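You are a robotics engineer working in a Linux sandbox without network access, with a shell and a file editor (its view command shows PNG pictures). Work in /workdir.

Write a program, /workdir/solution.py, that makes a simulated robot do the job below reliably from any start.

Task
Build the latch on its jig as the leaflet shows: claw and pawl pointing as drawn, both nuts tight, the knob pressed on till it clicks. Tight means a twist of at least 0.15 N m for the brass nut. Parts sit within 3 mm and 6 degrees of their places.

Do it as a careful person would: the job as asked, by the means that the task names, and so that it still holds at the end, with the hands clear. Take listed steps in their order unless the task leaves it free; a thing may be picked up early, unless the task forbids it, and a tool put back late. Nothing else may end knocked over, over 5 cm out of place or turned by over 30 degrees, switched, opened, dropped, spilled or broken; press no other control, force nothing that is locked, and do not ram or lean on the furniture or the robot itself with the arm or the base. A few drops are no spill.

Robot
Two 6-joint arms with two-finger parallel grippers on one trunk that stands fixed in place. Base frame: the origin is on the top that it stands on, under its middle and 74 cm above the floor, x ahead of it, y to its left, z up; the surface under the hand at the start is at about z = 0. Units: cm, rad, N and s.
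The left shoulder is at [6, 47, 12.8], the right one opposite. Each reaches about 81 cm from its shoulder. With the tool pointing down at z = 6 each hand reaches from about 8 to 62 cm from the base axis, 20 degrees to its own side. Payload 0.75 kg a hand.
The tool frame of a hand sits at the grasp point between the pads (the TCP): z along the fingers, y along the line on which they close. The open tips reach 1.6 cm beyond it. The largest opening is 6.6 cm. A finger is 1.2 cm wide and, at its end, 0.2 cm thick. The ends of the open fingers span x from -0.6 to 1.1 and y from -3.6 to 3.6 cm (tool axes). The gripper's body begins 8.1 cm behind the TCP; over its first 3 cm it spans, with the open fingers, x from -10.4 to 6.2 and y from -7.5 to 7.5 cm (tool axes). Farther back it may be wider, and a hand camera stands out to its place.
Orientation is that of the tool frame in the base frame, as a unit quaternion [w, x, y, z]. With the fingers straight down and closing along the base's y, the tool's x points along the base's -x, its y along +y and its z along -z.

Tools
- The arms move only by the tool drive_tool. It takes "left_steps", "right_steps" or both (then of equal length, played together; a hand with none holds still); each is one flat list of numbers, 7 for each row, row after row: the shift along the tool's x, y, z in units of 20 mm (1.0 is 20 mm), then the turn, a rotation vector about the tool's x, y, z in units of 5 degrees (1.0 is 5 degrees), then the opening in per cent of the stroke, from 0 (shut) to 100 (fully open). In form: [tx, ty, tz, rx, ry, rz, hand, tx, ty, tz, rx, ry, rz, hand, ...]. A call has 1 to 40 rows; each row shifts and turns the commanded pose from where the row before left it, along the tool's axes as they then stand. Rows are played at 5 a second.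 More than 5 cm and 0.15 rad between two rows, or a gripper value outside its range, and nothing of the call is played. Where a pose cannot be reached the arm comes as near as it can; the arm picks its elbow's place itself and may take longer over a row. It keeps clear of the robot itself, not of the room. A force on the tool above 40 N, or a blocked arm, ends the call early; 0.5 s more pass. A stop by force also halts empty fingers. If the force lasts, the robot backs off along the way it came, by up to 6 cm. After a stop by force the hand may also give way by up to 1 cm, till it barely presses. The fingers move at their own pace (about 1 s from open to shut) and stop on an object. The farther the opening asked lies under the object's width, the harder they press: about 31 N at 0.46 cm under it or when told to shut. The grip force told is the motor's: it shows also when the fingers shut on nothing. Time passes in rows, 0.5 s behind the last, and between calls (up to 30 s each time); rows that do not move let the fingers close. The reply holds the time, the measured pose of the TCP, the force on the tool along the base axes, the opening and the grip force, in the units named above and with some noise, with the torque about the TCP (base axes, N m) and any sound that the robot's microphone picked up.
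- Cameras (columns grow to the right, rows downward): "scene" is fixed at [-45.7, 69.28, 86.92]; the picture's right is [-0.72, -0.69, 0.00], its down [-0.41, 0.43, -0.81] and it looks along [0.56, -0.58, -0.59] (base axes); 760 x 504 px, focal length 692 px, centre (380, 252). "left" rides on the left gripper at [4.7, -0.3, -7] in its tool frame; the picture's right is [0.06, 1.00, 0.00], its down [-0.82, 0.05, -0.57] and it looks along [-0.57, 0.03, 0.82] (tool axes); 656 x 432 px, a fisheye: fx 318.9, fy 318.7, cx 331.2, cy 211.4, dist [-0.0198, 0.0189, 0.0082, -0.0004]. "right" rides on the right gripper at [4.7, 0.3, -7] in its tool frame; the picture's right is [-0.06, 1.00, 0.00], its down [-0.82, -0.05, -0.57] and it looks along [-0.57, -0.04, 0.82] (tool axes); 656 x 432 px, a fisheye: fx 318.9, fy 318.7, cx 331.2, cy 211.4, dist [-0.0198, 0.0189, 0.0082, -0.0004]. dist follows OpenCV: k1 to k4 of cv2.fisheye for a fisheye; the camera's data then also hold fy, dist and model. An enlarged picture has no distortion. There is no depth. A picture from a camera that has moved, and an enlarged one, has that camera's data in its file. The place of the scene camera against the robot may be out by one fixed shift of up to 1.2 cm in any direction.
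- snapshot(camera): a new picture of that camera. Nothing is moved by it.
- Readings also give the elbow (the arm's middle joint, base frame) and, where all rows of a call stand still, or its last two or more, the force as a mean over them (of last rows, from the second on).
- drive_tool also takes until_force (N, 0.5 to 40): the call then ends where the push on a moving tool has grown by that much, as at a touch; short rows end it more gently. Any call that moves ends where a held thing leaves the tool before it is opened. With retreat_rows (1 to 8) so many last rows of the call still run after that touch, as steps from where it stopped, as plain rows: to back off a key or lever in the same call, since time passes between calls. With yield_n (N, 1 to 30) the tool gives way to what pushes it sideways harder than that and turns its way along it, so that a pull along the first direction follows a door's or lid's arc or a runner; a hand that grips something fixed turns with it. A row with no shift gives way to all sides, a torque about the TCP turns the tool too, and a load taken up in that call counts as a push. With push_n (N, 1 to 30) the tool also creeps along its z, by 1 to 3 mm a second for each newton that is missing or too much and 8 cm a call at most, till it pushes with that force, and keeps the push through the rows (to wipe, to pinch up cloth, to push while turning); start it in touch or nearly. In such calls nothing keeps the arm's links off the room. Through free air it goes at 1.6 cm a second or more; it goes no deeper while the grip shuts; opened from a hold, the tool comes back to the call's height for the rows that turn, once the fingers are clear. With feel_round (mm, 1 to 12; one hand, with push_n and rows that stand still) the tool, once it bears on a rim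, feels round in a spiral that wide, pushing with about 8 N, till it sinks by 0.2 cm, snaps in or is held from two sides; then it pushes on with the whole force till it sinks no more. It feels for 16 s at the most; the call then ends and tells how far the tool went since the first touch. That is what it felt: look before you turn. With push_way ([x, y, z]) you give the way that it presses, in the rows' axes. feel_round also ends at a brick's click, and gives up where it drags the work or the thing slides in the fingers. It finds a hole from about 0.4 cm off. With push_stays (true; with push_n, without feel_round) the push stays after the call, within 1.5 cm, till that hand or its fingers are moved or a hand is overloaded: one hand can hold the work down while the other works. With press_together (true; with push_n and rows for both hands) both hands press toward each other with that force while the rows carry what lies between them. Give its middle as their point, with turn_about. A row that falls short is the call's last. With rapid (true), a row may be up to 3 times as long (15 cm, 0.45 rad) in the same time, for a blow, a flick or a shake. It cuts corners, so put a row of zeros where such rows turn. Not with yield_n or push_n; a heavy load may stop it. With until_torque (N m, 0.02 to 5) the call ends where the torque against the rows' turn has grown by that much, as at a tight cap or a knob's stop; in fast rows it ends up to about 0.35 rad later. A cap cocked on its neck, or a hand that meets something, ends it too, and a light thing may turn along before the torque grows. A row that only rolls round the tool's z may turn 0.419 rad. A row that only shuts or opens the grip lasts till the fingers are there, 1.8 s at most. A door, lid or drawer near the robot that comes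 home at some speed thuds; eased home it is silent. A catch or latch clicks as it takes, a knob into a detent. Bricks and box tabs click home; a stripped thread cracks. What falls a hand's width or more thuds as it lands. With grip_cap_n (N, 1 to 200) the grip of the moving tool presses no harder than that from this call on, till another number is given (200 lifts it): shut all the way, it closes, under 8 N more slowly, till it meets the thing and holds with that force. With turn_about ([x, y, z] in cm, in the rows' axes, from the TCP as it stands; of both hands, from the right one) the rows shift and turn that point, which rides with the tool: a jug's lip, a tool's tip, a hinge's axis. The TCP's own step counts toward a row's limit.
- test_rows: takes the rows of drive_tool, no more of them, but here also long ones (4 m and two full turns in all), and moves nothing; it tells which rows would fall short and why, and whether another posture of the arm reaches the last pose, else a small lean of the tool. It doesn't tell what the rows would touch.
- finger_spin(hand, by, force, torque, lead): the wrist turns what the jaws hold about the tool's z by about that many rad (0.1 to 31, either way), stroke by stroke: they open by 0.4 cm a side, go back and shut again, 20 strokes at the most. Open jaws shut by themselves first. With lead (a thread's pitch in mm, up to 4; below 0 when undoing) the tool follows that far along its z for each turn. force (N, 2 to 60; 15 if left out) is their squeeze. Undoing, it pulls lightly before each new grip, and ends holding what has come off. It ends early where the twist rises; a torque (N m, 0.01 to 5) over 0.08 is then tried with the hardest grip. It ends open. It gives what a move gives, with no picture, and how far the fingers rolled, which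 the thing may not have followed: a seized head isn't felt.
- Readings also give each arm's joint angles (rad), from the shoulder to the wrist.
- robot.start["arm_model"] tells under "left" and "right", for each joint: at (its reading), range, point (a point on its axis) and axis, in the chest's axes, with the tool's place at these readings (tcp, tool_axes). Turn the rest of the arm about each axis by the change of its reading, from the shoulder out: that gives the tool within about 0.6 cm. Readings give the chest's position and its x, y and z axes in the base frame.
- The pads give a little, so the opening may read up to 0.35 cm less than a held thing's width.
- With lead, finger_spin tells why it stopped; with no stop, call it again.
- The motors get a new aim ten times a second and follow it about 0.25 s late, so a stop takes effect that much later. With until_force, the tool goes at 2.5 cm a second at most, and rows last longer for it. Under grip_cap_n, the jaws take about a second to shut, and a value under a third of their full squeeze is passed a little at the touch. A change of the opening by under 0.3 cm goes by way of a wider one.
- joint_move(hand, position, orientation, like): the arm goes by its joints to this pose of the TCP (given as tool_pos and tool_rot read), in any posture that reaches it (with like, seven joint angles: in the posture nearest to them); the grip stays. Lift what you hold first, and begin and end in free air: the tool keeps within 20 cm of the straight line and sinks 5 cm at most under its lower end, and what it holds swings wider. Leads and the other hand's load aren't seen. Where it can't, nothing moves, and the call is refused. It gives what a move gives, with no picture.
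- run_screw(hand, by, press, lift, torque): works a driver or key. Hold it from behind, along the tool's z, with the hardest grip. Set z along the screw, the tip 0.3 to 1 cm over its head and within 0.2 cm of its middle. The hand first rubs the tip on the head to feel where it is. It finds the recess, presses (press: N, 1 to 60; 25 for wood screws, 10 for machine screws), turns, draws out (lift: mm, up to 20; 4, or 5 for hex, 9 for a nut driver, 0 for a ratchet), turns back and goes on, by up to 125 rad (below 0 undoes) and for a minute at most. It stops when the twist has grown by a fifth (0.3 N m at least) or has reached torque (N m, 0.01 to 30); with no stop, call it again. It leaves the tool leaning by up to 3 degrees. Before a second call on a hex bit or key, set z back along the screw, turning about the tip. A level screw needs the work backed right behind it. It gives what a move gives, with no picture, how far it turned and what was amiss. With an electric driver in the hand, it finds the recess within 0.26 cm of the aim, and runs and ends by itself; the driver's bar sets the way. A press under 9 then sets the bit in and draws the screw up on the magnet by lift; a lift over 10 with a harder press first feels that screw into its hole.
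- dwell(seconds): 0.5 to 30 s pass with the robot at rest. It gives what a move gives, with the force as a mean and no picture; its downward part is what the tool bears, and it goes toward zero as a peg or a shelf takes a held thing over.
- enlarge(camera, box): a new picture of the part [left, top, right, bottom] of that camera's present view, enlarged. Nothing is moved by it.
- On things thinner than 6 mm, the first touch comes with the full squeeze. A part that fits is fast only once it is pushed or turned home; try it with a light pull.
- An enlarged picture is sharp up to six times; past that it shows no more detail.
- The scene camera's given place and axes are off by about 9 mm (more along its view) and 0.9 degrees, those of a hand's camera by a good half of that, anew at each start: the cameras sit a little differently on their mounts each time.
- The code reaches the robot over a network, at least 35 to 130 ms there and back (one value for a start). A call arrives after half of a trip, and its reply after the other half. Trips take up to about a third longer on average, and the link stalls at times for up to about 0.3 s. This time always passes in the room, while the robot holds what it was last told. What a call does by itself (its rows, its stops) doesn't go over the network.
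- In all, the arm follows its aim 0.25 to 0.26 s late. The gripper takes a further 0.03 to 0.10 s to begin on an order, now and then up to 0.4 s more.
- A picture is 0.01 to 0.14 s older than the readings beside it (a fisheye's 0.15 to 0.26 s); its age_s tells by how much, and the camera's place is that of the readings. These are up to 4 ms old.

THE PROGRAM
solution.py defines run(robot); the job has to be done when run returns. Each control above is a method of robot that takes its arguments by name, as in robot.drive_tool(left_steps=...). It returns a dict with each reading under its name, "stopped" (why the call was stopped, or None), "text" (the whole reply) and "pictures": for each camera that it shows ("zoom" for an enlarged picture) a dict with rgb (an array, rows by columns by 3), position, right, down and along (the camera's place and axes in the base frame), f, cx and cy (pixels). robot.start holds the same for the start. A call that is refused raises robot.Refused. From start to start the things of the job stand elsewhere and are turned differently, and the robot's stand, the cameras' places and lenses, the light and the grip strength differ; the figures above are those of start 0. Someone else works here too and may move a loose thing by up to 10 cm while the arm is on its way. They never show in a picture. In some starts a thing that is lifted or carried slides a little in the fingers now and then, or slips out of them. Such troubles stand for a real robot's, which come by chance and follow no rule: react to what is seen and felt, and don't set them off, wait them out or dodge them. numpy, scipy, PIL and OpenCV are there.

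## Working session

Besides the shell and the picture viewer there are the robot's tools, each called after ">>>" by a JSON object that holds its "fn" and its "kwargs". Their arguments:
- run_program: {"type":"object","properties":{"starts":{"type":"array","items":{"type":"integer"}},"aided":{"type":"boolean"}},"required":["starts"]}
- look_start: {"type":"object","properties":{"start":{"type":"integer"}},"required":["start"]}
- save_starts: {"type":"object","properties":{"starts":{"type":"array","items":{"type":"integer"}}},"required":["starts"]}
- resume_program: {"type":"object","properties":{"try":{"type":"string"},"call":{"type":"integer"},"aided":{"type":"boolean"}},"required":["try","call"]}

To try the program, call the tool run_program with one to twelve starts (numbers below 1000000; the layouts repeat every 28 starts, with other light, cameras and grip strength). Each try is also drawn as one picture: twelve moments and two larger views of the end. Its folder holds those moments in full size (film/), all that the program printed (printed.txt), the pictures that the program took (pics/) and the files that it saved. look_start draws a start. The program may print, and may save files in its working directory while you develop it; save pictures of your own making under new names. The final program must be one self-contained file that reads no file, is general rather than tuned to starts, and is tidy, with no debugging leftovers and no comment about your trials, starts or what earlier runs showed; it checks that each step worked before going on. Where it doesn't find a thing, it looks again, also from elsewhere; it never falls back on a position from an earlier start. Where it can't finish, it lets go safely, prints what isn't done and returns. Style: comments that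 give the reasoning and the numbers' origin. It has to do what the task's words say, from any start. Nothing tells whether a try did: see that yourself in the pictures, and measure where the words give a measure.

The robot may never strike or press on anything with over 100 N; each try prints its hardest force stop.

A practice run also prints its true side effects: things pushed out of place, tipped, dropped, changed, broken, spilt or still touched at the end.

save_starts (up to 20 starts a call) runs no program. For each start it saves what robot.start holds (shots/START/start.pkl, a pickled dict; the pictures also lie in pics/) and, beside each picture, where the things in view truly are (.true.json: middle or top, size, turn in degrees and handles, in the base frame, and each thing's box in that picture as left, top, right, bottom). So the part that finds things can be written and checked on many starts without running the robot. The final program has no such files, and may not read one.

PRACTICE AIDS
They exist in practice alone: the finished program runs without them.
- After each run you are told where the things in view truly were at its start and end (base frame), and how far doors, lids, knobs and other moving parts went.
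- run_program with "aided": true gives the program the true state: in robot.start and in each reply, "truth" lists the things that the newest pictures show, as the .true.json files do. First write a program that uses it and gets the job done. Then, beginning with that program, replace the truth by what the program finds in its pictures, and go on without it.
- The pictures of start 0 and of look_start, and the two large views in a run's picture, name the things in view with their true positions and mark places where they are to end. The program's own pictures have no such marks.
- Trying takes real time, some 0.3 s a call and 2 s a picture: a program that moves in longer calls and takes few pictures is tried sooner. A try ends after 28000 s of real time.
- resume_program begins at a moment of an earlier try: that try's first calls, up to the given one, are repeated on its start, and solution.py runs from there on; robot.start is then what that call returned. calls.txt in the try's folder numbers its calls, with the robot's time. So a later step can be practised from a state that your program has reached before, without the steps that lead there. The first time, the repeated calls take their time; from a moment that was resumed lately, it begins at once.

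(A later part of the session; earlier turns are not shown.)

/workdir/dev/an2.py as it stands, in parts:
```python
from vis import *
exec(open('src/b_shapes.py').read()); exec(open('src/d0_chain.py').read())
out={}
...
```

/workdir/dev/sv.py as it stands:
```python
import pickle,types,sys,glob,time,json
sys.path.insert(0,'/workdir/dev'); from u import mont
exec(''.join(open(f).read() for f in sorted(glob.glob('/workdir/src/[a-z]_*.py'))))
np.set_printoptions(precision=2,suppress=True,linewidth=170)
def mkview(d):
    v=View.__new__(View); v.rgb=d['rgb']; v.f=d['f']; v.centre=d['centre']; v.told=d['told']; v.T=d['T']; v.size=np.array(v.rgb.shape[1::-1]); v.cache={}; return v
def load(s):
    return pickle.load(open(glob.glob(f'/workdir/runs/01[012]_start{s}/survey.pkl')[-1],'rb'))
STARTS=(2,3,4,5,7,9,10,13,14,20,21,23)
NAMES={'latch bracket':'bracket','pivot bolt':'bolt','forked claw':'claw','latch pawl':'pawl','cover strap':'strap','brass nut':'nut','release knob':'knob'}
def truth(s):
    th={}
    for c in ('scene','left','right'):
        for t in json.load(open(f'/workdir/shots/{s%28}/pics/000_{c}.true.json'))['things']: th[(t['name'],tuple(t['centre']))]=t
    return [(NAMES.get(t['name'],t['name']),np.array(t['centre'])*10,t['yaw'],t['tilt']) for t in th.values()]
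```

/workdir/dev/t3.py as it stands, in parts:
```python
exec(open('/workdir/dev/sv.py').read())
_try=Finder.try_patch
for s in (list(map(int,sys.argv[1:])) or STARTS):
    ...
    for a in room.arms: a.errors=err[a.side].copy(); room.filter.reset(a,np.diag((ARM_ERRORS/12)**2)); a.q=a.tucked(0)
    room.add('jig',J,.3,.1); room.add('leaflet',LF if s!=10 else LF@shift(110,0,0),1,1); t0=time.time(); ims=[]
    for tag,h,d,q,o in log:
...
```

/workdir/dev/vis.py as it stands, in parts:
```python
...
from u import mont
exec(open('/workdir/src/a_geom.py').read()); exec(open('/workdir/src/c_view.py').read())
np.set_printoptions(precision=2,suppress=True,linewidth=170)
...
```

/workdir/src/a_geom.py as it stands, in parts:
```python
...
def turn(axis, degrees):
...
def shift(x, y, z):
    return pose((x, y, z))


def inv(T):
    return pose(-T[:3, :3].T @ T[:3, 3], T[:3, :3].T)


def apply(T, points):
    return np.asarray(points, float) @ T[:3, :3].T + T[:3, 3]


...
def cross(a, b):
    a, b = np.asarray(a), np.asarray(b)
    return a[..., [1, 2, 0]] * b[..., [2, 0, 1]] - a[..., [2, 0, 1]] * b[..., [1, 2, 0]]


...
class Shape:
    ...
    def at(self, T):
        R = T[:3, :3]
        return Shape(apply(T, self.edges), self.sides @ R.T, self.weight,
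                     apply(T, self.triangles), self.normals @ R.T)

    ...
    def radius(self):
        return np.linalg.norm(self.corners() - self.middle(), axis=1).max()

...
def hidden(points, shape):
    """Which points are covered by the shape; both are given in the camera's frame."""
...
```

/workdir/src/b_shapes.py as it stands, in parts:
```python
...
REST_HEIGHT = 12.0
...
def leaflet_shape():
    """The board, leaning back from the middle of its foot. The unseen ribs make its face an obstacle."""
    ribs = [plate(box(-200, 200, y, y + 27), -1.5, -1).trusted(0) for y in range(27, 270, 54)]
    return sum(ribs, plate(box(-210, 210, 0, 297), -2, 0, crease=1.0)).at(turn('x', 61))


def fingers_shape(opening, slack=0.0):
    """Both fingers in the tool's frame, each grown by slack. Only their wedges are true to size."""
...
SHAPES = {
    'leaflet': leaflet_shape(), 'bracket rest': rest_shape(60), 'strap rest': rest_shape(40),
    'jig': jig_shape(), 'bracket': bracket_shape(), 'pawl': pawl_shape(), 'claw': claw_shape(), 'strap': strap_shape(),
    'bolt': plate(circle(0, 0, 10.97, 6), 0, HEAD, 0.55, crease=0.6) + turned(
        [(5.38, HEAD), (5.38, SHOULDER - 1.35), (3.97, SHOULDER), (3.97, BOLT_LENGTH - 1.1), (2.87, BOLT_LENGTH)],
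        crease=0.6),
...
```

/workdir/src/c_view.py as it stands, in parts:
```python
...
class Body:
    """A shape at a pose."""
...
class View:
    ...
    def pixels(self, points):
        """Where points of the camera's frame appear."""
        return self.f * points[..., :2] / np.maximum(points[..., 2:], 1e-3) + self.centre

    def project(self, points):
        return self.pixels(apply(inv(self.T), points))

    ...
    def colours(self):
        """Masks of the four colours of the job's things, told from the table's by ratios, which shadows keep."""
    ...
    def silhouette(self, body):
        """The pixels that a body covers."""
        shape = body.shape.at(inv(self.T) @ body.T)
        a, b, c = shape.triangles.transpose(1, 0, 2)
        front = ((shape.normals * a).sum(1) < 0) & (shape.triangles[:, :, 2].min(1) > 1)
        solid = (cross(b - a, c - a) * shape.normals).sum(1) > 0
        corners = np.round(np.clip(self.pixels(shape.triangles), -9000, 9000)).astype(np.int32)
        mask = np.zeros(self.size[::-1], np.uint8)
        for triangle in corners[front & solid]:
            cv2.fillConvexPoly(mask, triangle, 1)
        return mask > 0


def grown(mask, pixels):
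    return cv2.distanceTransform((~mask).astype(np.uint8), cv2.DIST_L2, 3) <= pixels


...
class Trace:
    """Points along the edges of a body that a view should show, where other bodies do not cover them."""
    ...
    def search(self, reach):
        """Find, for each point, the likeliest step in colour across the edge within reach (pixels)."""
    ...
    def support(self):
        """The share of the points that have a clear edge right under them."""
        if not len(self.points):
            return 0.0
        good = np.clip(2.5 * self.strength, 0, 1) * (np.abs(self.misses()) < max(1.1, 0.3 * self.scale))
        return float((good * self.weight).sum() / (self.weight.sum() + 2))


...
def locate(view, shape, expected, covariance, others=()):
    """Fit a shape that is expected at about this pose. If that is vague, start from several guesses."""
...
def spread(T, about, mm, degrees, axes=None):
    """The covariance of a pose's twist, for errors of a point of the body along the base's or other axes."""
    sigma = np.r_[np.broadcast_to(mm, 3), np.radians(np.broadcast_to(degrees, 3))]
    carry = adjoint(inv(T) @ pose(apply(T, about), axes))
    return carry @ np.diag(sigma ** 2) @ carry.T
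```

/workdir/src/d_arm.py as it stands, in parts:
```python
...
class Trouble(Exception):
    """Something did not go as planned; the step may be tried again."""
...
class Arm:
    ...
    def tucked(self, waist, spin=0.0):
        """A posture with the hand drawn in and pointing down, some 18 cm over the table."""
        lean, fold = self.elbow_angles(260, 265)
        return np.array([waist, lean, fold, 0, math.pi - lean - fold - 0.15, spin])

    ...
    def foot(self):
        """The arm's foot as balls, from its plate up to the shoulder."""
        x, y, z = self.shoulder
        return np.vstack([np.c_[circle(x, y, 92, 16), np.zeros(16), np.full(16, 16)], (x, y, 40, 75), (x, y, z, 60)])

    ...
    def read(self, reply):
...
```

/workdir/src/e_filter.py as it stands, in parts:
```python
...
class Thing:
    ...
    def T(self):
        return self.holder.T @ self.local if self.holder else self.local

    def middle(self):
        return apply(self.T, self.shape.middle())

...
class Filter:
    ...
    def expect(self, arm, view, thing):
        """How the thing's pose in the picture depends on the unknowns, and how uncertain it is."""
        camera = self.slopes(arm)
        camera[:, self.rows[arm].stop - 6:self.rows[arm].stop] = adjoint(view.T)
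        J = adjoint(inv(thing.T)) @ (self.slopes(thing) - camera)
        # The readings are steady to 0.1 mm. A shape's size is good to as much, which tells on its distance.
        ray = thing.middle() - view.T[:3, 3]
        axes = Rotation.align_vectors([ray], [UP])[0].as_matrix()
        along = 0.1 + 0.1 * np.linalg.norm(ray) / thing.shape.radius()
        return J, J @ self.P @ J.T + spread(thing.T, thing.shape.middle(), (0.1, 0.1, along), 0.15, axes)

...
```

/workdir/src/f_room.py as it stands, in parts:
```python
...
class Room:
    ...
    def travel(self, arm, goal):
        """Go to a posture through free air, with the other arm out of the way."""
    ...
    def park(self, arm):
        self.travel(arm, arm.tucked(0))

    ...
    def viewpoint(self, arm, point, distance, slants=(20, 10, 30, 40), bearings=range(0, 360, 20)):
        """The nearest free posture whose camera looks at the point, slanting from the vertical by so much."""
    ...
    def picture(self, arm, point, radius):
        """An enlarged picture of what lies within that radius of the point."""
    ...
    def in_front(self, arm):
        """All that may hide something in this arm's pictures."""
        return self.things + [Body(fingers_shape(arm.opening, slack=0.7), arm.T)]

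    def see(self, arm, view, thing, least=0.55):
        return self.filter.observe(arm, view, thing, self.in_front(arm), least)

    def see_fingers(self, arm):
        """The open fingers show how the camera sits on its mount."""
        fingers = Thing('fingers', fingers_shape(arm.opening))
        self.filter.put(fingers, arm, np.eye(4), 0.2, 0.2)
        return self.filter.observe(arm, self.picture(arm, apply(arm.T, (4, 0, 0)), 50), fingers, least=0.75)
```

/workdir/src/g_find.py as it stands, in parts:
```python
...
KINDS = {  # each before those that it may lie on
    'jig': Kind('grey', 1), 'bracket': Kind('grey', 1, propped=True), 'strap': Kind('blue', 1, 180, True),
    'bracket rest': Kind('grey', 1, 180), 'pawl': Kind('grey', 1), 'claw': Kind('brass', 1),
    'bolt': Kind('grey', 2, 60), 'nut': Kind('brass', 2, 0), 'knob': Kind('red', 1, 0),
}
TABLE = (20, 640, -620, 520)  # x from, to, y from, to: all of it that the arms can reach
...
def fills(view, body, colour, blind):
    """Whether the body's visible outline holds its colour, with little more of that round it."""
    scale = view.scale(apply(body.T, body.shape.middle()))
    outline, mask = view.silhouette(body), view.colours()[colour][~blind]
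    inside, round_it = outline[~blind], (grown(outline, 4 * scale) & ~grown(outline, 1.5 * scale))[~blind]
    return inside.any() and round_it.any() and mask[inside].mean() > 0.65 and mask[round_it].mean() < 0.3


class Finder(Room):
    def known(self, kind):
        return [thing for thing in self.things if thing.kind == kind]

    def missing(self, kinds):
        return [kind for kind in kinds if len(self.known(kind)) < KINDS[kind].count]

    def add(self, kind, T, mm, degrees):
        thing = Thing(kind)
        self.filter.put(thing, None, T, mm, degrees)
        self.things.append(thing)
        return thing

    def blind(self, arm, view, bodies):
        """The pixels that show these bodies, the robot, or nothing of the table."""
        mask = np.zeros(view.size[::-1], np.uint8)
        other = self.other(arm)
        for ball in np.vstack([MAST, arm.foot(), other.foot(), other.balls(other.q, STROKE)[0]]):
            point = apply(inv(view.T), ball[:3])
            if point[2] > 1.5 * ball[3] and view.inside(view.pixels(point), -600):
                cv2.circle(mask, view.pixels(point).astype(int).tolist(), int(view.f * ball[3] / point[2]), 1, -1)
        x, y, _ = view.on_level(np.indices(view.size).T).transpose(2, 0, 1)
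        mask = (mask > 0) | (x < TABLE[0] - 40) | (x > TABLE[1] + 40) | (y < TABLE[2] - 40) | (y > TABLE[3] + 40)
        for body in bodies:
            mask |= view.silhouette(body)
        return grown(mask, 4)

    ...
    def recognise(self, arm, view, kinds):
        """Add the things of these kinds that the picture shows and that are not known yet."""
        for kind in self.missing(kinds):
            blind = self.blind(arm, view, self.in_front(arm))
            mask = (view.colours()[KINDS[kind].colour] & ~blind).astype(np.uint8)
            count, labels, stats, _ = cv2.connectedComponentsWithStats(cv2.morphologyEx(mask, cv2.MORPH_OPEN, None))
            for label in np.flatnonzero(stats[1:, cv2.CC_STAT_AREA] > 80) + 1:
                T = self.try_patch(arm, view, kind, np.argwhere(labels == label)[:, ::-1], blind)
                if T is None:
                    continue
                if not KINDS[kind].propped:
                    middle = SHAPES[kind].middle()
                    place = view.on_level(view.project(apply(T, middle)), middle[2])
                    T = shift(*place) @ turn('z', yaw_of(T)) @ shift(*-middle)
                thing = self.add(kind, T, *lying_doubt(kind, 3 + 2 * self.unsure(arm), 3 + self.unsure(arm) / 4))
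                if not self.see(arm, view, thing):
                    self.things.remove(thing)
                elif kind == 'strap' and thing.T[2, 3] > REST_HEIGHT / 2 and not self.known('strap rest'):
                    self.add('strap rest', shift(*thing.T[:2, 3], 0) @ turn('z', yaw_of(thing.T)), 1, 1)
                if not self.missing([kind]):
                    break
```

View /workdir/view/a.png

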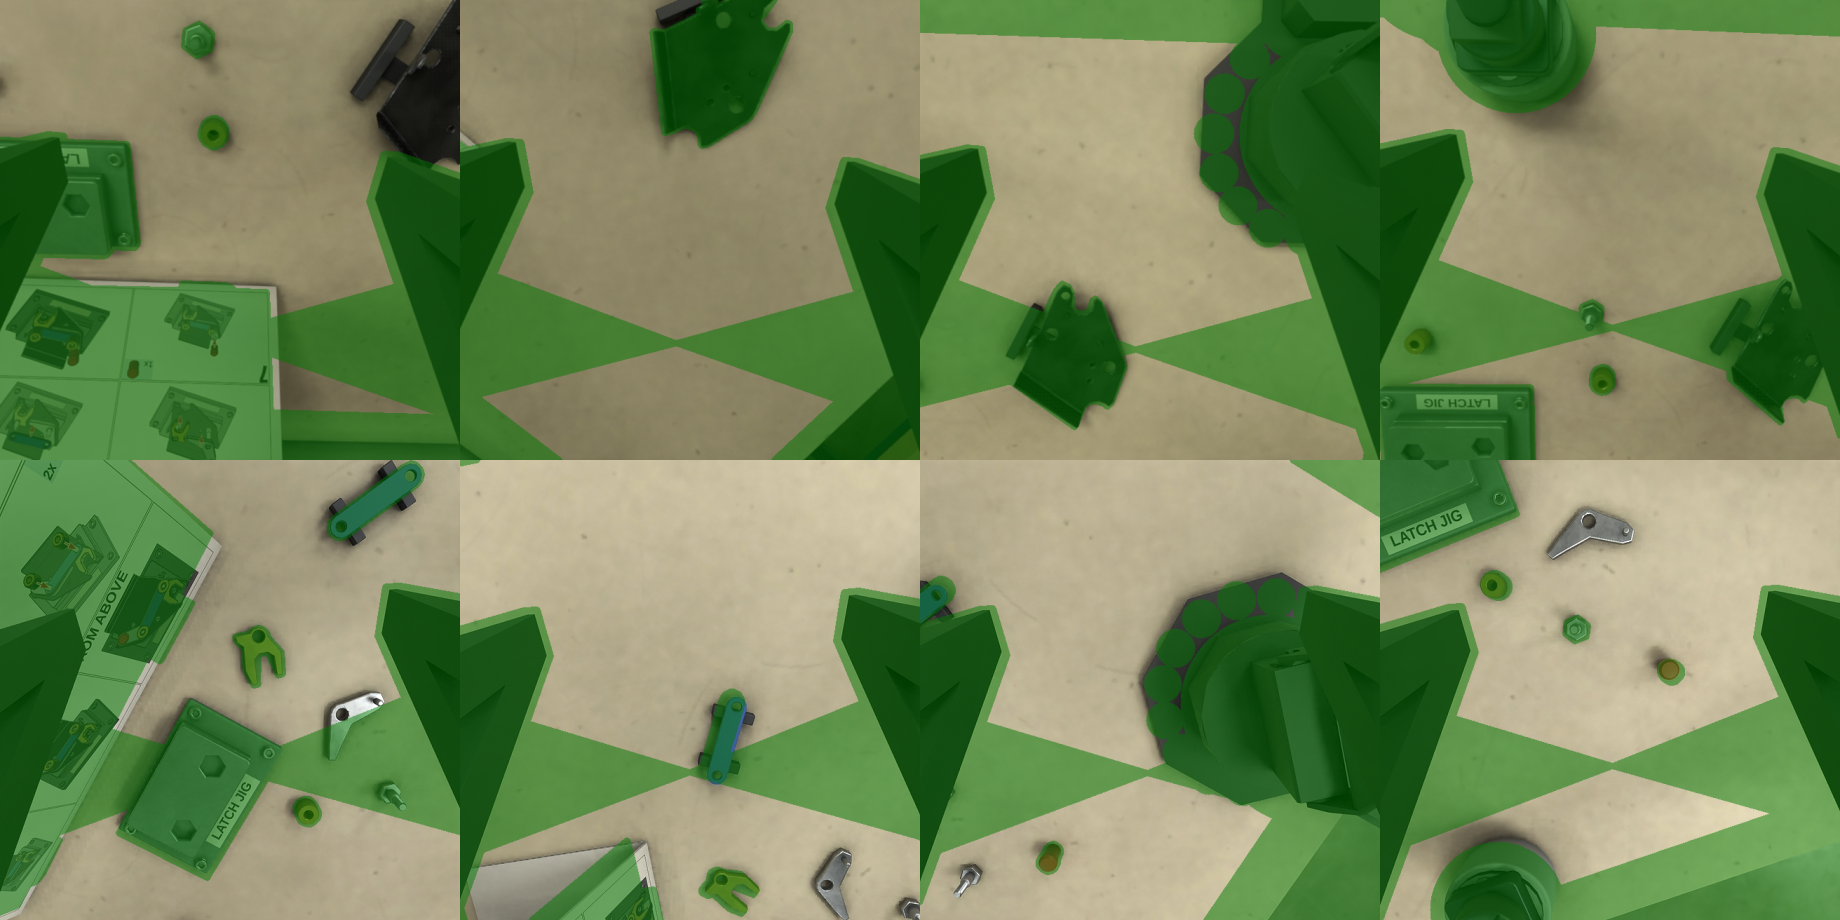

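```bash
cd /workdir; python3 - <<'E'
p='src/c_view.py'; s=open(p).read()
i=s.index("        shape = body.shape.at(inv(self.T) @ body.T)\n        a, b, c"); j=s.index('def grown(')
s=s[:i]+'''        shape, mask = body.shape.at(inv(self.T) @ body.T), np.zeros(self.size[::-1], bool)
        corners = self.pixels(shape.corners())
        low, high = (np.clip(v, 0, self.size).astype(int) for v in (corners.min(0), corners.max(0) + 2))
        if (high > low).all():
            step = int(max(high - low) / 130) + 1
            grid = np.mgrid[low[0]:high[0]:step, low[1]:high[1]:step].T + (step - 1) / 2
            far = 5000 * np.insert((grid - self.centre) / self.f, 2, 1.0, axis=2)
            covered = hidden(far.reshape(-1, 3), shape).reshape(grid.shape[:2]).repeat(step, 0).repeat(step, 1)
            mask[low[1]:high[1], low[0]:high[0]] = covered[:high[1] - low[1], :high[0] - low[0]]
        return mask


'''+s[j:]
open(p,'w').write(s)
p='src/b_shapes.py'; s=open(p).read()
s=s.replace(".at(turn('x', 61))",".at(shift(0, 0, 4) @ turn('x', 61.5))")
open(p,'w').write(s)
p='src/e_filter.py'; s=open(p).read()
s=s.replace('''        # The readings are steady to 0.1 mm. A shape's size is good to as much, which tells on its distance.''','''        # The readings are steady to 0.1 mm. A size is good to as much and half a pixel, which tells on distance.''')
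s=s.replace("along = 0.1 + 0.1 * np.linalg.norm(ray) / thing.shape.radius()","along = 0.1 + math.hypot(0.1, 0.5 / view.scale(thing.middle())) * np.linalg.norm(ray) / thing.shape.radius()")
open(p,'w').write(s)
p='src/g_find.py'; s=open(p).read()
s=s.replace('''        for body in bodies:
            mask |= view.silhouette(body)
        return grown(mask, 4)''','''        for foot in self.arms:
            mask |= np.hypot(x - foot.shoulder[0], y - foot.shoulder[1]) < 115
        for body in bodies:
            mask |= grown(view.silhouette(body), 20 if body.shape is SHAPES['leaflet'] else 5)
        return mask''')
s=s.replace("kind == 'strap' and thing.T[2, 3] > REST_HEIGHT / 2 and not self.known('strap rest'):","kind == 'strap' and not self.known('strap rest'):  # all but hidden under it")
s=s.replace('''        for kind in self.missing(kinds):
            blind = self.blind(arm, view, self.in_front(arm))
''','''        blind = self.blind(arm, view, self.in_front(arm))
        for kind in self.missing(kinds):
''')
s=s.replace('''                if not self.missing([kind]):
                    break''','''                blind = self.blind(arm, view, self.in_front(arm))
                if not self.missing([kind]):
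                    break''')
open(p,'w').write(s)
p='dev/t3.py'; s=open(p).read()
s=s.replace("room.add('leaflet',LF if s!=10 else LF@shift(110,0,0),1,1)","LF=(LF if s!=10 else LF@shift(110,0,0))@turn('x',63)@inv(shift(0,0,4)@turn('x',61.5)); room.add('leaflet',LF,1,1)")
s=s.replace("_try=Finder.try_patch",'''_fills=fills; LOG=[]
def fills(view,body,colour,blind):
    scale = view.scale(apply(body.T, body.shape.middle())); outline, mask = view.silhouette(body), view.colours()[colour][~blind]
    inside, round_it = outline[~blind], (grown(outline, 4 * scale) & ~grown(outline, 1.5 * scale))[~blind]
    k=[k for k in SHAPES if SHAPES[k] is body.shape][0]; t=Trace(view,body,room.in_front(a)); t.search(2.5); m=apply(body.T,body.shape.middle())
    good=any(x[0]==k and np.linalg.norm(x[1]-m)<18 for x in tr) or (k=='bracket rest' and s in(20,21) and m[1]>0)
    ok=_fills(view,body,colour,blind)
    LOG.append((good,k,s,ok,round(t.support(),2),round(t.shown,2),round(mask[inside].mean(),2) if inside.any() else 0,round(mask[round_it].mean(),2) if round_it.any() else 0,round(inside.sum()/outline.sum(),2))); return ok''')
s+='''
for e in sorted(LOG):
    if (not e[0] and (e[3] or e[4]>.65)) or (e[0] and (not e[3] or e[4]<.7 or e[6]<.8 or e[7]>.15)): print(*e)
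'''
open(p,'w').write(s)
E
python3 dev/t3.py
```

```text
2 10s MISSING [] | bolt 3/-1, bolt 4/-0, bracket 4/0 T4(7), bracket rest 3/-0, claw 3/0, knob 2/0, nut 1/0, nut 1/0, pawl 1/0, strap 4/0 z8.3, strap rest 2/0
3 9s MISSING [] | bolt 3/-1, bolt 3/1, bracket 3/0 T4(6), bracket rest 3/0, claw 3/1, knob 5/0, nut 3/0, nut 5/0, pawl 4/-1, strap 10/1 z3.3, strap rest 6/0
4 11s MISSING ['bracket rest'] | bolt 5/-0, bolt 6/2, bracket 3/0 T3(0), claw 5/0, knob 4/0, nut 3/0, nut 5/0, pawl 6/-1, strap 5/1 z11.8, strap rest 5/0
5 14s MISSING [] | bolt 8/5, bolt 9/-4, bracket 6/-0 T6(6), bracket rest 7/-0, claw 7/-1, knob 8/0, nut 8/0, nut 9/-0, pawl 9/-1, strap 10/-0 z9.7, strap rest 9/0
7 11s MISSING [] | bolt 4/-2, bolt 5/2, bracket 4/-1 T2(0), bracket rest 3/-0, claw 8/-0, knob 5/0, nut 3/0, nut 6/-0, pawl 9/-2, strap 7/-0 z9.1, strap rest 7/0
9 12s MISSING [] | bolt 6/9, bolt 7/-2, bracket 6/0 T17(15), bracket rest 6/1, claw 7/-0, knob 6/0, nut 6/-0, nut 8/-0, pawl 6/-1, strap 6/-1 z11.2, strap rest 6/0
10 15s MISSING [] | bolt 1/-2, bolt 4/-3, bracket 2/-1 T7(9), bracket rest 3/-1, claw 1/-1, knob 6/-0, nut 3/-0, nut 5/0, pawl 7/-2, strap 10/-0 z13.6, strap rest 10/0
13 16s MISSING ['bracket rest'] | bolt 5/1, bolt 5/2, bracket 5/-0 T1(0), claw 4/0, knob 6/-0, nut 4/0, nut 5/-0, pawl 5/-2, strap 4/-0 z12.5, strap rest 4/0
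14 17s MISSING ['claw'] | bolt 1/2, bolt 2/1, bracket 5/-0 T3(7), bracket rest 2/0, knob 2/0, nut 1/-0, nut 2/0, pawl 2/-1, strap 7/0 z6.2, strap rest 4/0
20 15s MISSING [] | bolt 3/-1, bolt 4/1, bracket 3/-0 T8(10), bracket rest ?, claw 1/-1, knob 2/-0, nut 1/-0, nut 1/0, pawl 2/-1, strap 13/2 z0.6, strap rest 5/0
21 14s MISSING [] | bolt 4/-2, bolt 6/-1, bracket 6/0 T8(8), bracket rest ?, claw 4/1, knob 4/-0, nut 4/-0, nut 4/0, pawl 4/-1, strap 3/2 z12.4, strap rest 2/0
23 16s MISSING [] | bolt 1/-2, bolt 5/-2, bracket 4/1 T8(11), bracket rest 3/0, claw 4/0, knob 3/0, nut 1/-0, nut 3/0, pawl 5/-2, strap 12/0 z3.5, strap rest 8/0
False bolt 10 False 0.71 0.43 0.14 0.5 0.03
True bolt 3 True 0.88 1.0 0.76 0.0 1.0
True bolt 4 True 0.8 1.0 0.79 0.0 1.0
True bolt 4 True 0.86 0.54 0.66 0.0 1.0
True bolt 5 True 0.86 1.0 0.75 0.0 1.0
True bolt 5 True 0.86 1.0 0.75 0.0 1.0
True bolt 7 False 0.93 1.0 0.64 0.0 1.0
True bolt 7 True 0.86 1.0 0.75 0.0 1.0
True bolt 10 True 0.84 1.0 0.79 0.0 0.89
True bolt 14 True 0.83 1.0 0.75 0.0 1.0
True bolt 20 True 0.8 1.0 0.75 0.0 1.0
True bolt 20 True 0.84 0.57 0.76 0.0 0.41
True bolt 21 True 0.9 1.0 0.71 0.0 1.0
True bolt 23 True 0.84 1.0 0.78 0.0 1.0
True bracket 10 True 0.9 1.0 0.98 0.2 1.0
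True bracket rest 20 True 0.81 0.82 0.93 0.22 1.0
True knob 2 True 0.81 1.0 0.78 0.0 1.0
True knob 14 True 0.91 1.0 0.7 0.0 1.0
True knob 20 True 0.91 1.0 0.71 0.0 1.0
True knob 21 True 0.91 1.0 0.71 0.0 1.0
```

```bash
cd /workdir; python3 - <<'E'
p='src/g_find.py'; s=open(p).read()
s=s.replace("return inside.any() and round_it.any() and mask[inside].mean() > 0.65 and mask[round_it].mean() < 0.3","return (inside.sum() > 0.3 * outline.sum() and mask[inside].mean() > 0.5\n            and mask[round_it].sum() < 0.3 * round_it.sum())")
s+='''
    def survey(self, kinds, near, afresh=False):
        """Look over the table, outwards from that point, till these kinds are all there."""
        x0, x1, y0, y1 = TABLE
        cells = np.insert(np.mgrid[x0 + 30:x1 - 50:40, y0 + 50:y1 - 100:40].reshape(2, -1).T, 2, 0.0, axis=1)
        for x, y, radius in [(0, 0, 70)] + [(*arm.shoulder[:2], 120) for arm in self.arms]:
            cells = cells[np.hypot(cells[:, 0] - x, cells[:, 1] - y) > radius]
        for leaflet in self.known('leaflet'):
            x, y, _ = apply(inv(leaflet.T), cells).T
            cells = cells[(np.abs(x) > 220) | (y < -15)]
        while len(cells) and self.missing(kinds):
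            distances = cdist(cells, cells)
            best = ((distances < 150).sum(1) - np.linalg.norm(cells - near, axis=1) / 15).argmax()
            unseen = distances[best] > 70
            for arm in self.arms[::1 if cells[best, 1] > -20 else -1]:
                posture = self.viewpoint(arm, cells[best], *((330, (35, 25, 45)) if afresh else (400, (10, 20, 30))))
                if posture is not None:
                    self.travel(arm, posture)
                    view = self.picture(arm, cells[best], 200)
                    for jig in self.known('jig'):
                        self.see(arm, view, jig)
                    self.recognise(arm, view, KINDS if self.known('leaflet') else kinds)
                    # A place counts as seen if a part there would not be cut by the fingers or the picture's rim.
                    margin = 35 * view.scale(cells[best])
                    covered = grown(view.silhouette(Body(fingers_shape(arm.opening), arm.T)), margin)
                    pixels = view.project(cells)
                    x, y = np.clip(pixels, 0, view.size - 1).astype(int).T
                    unseen &= ~view.inside(pixels, margin) | covered[y, x]
                    break
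            cells = cells[unseen]

    def learn_arm(self, arm, jig):
        """Pictures of the jig from three sides tell this arm's errors apart."""
        x, y, _ = jig.middle() - arm.shoulder
        facing, seen = math.degrees(math.atan2(y, x)), 0
        for distance, side in ((320, 0), (230, -45), (230, 45), (260, 0), (260, -25), (260, 25)):
            posture = self.viewpoint(arm, jig.middle(), distance, (30, 40, 20), facing + side + np.array([-15, 0, 15]))
            if posture is not None:
                self.travel(arm, posture)
                seen += self.see(arm, self.picture(arm, jig.middle(), 100), jig, least=0.65)
            if seen == 3:
                return
        if seen < 2:
            raise Trouble(f'the {arm.side} hand cannot make out the jig')

    def find_leaflet(self, leaflet):
        """The leaflet matters as an obstacle only, so it is fitted on its own, whole in one picture."""
        guess, shape = leaflet.T, leaflet.shape
        doubt = spread(guess, (0, 0, 0), (20, 40, 1), (0.7, 0.7, 3))
        for arm in self.arms[::1 if guess[1, 3] > -30 else -1]:
            posture = self.viewpoint(arm, leaflet.middle(), 400, (55, 45, 65), range(-50, 51, 10))
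            if posture is not None:
                self.travel(arm, posture)
                view = self.picture(arm, leaflet.middle(), 300)
                trace = locate(view, shape, guess, doubt, self.in_front(arm)[-1:])
                if trace.support() > 0.7:
                    leaflet.local = trace.body.T
                    return

    def get_bearings(self):
        for arm in self.arms[::-1]:
            self.park(arm)
            if not self.see_fingers(arm):
                self.travel(arm, arm.tucked(0.4))
                self.see_fingers(arm)
        for afresh in (False, True):
            self.survey(['jig'], near=(330, 0, 0), afresh=afresh)
        if not self.known('jig'):
            raise Trouble('the jig is not to be found')
        jig = self.known('jig')[0]
        leaflet = self.add('leaflet', jig.T @ shift(0, 125, 0), 1, 1)  # it stands behind the jig
        self.learn_arm(self.arms[0], jig)
        self.learn_arm(self.arms[1], jig)
        self.find_leaflet(leaflet)
        self.survey([kind for kind in KINDS if kind != 'bracket rest'], near=jig.middle())
        return jig
'''
open(p,'w').write(s)
E
cat > /tmp/q.py <<'E'
exec(open('/workdir/dev/sv.py').read())
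for k in ('bracket','pawl','claw','strap','bolt','nut','knob'):
    s=SHAPES[k]; a,b,c=s.triangles.transpose(1,0,2); n=cross(b-a,c-a); 
    # orientation: holes are wound against normal; use signed area along normal
    ar=(n*s.normals).sum(1)/2; v=ar*(a*s.normals).sum(1)/3; com=((a+b+c)/4*v[:,None]).sum(0)/v.sum(); print(k,v.sum()/1000,com,s.middle(),s.radius())
E
python3 /tmp/q.py
```

```text
bracket 27.335188682571612 [-2.16 13.22  2.59] [-3.45  4.74  9.75] 78.21185032542414
pawl 11.272640151354693 [2.2  9.98 4.48] [ 9.2 13.4 10.1] 41.41041535652594
claw 7.311724673307147 [ -2.77 -15.25   4.2 ] [ -1.5 -17.4   4.2] 29.181029796770364
strap 5.706055270411264 [-0. -0.  2.] [0. 0. 2.] 43.75344315041448
bolt 4.347109260608508 [-0.   -0.   10.96] [ 0.   0.  18.5] 21.191046739996384
nut 3.9548059778032543 [-0.   0.   7.8] [0.  0.  7.8] 12.162442188968466
knob 5.382159607393336 [-0.    0.   13.57] [ 0.  0. 13.] 14.86068639060794
```

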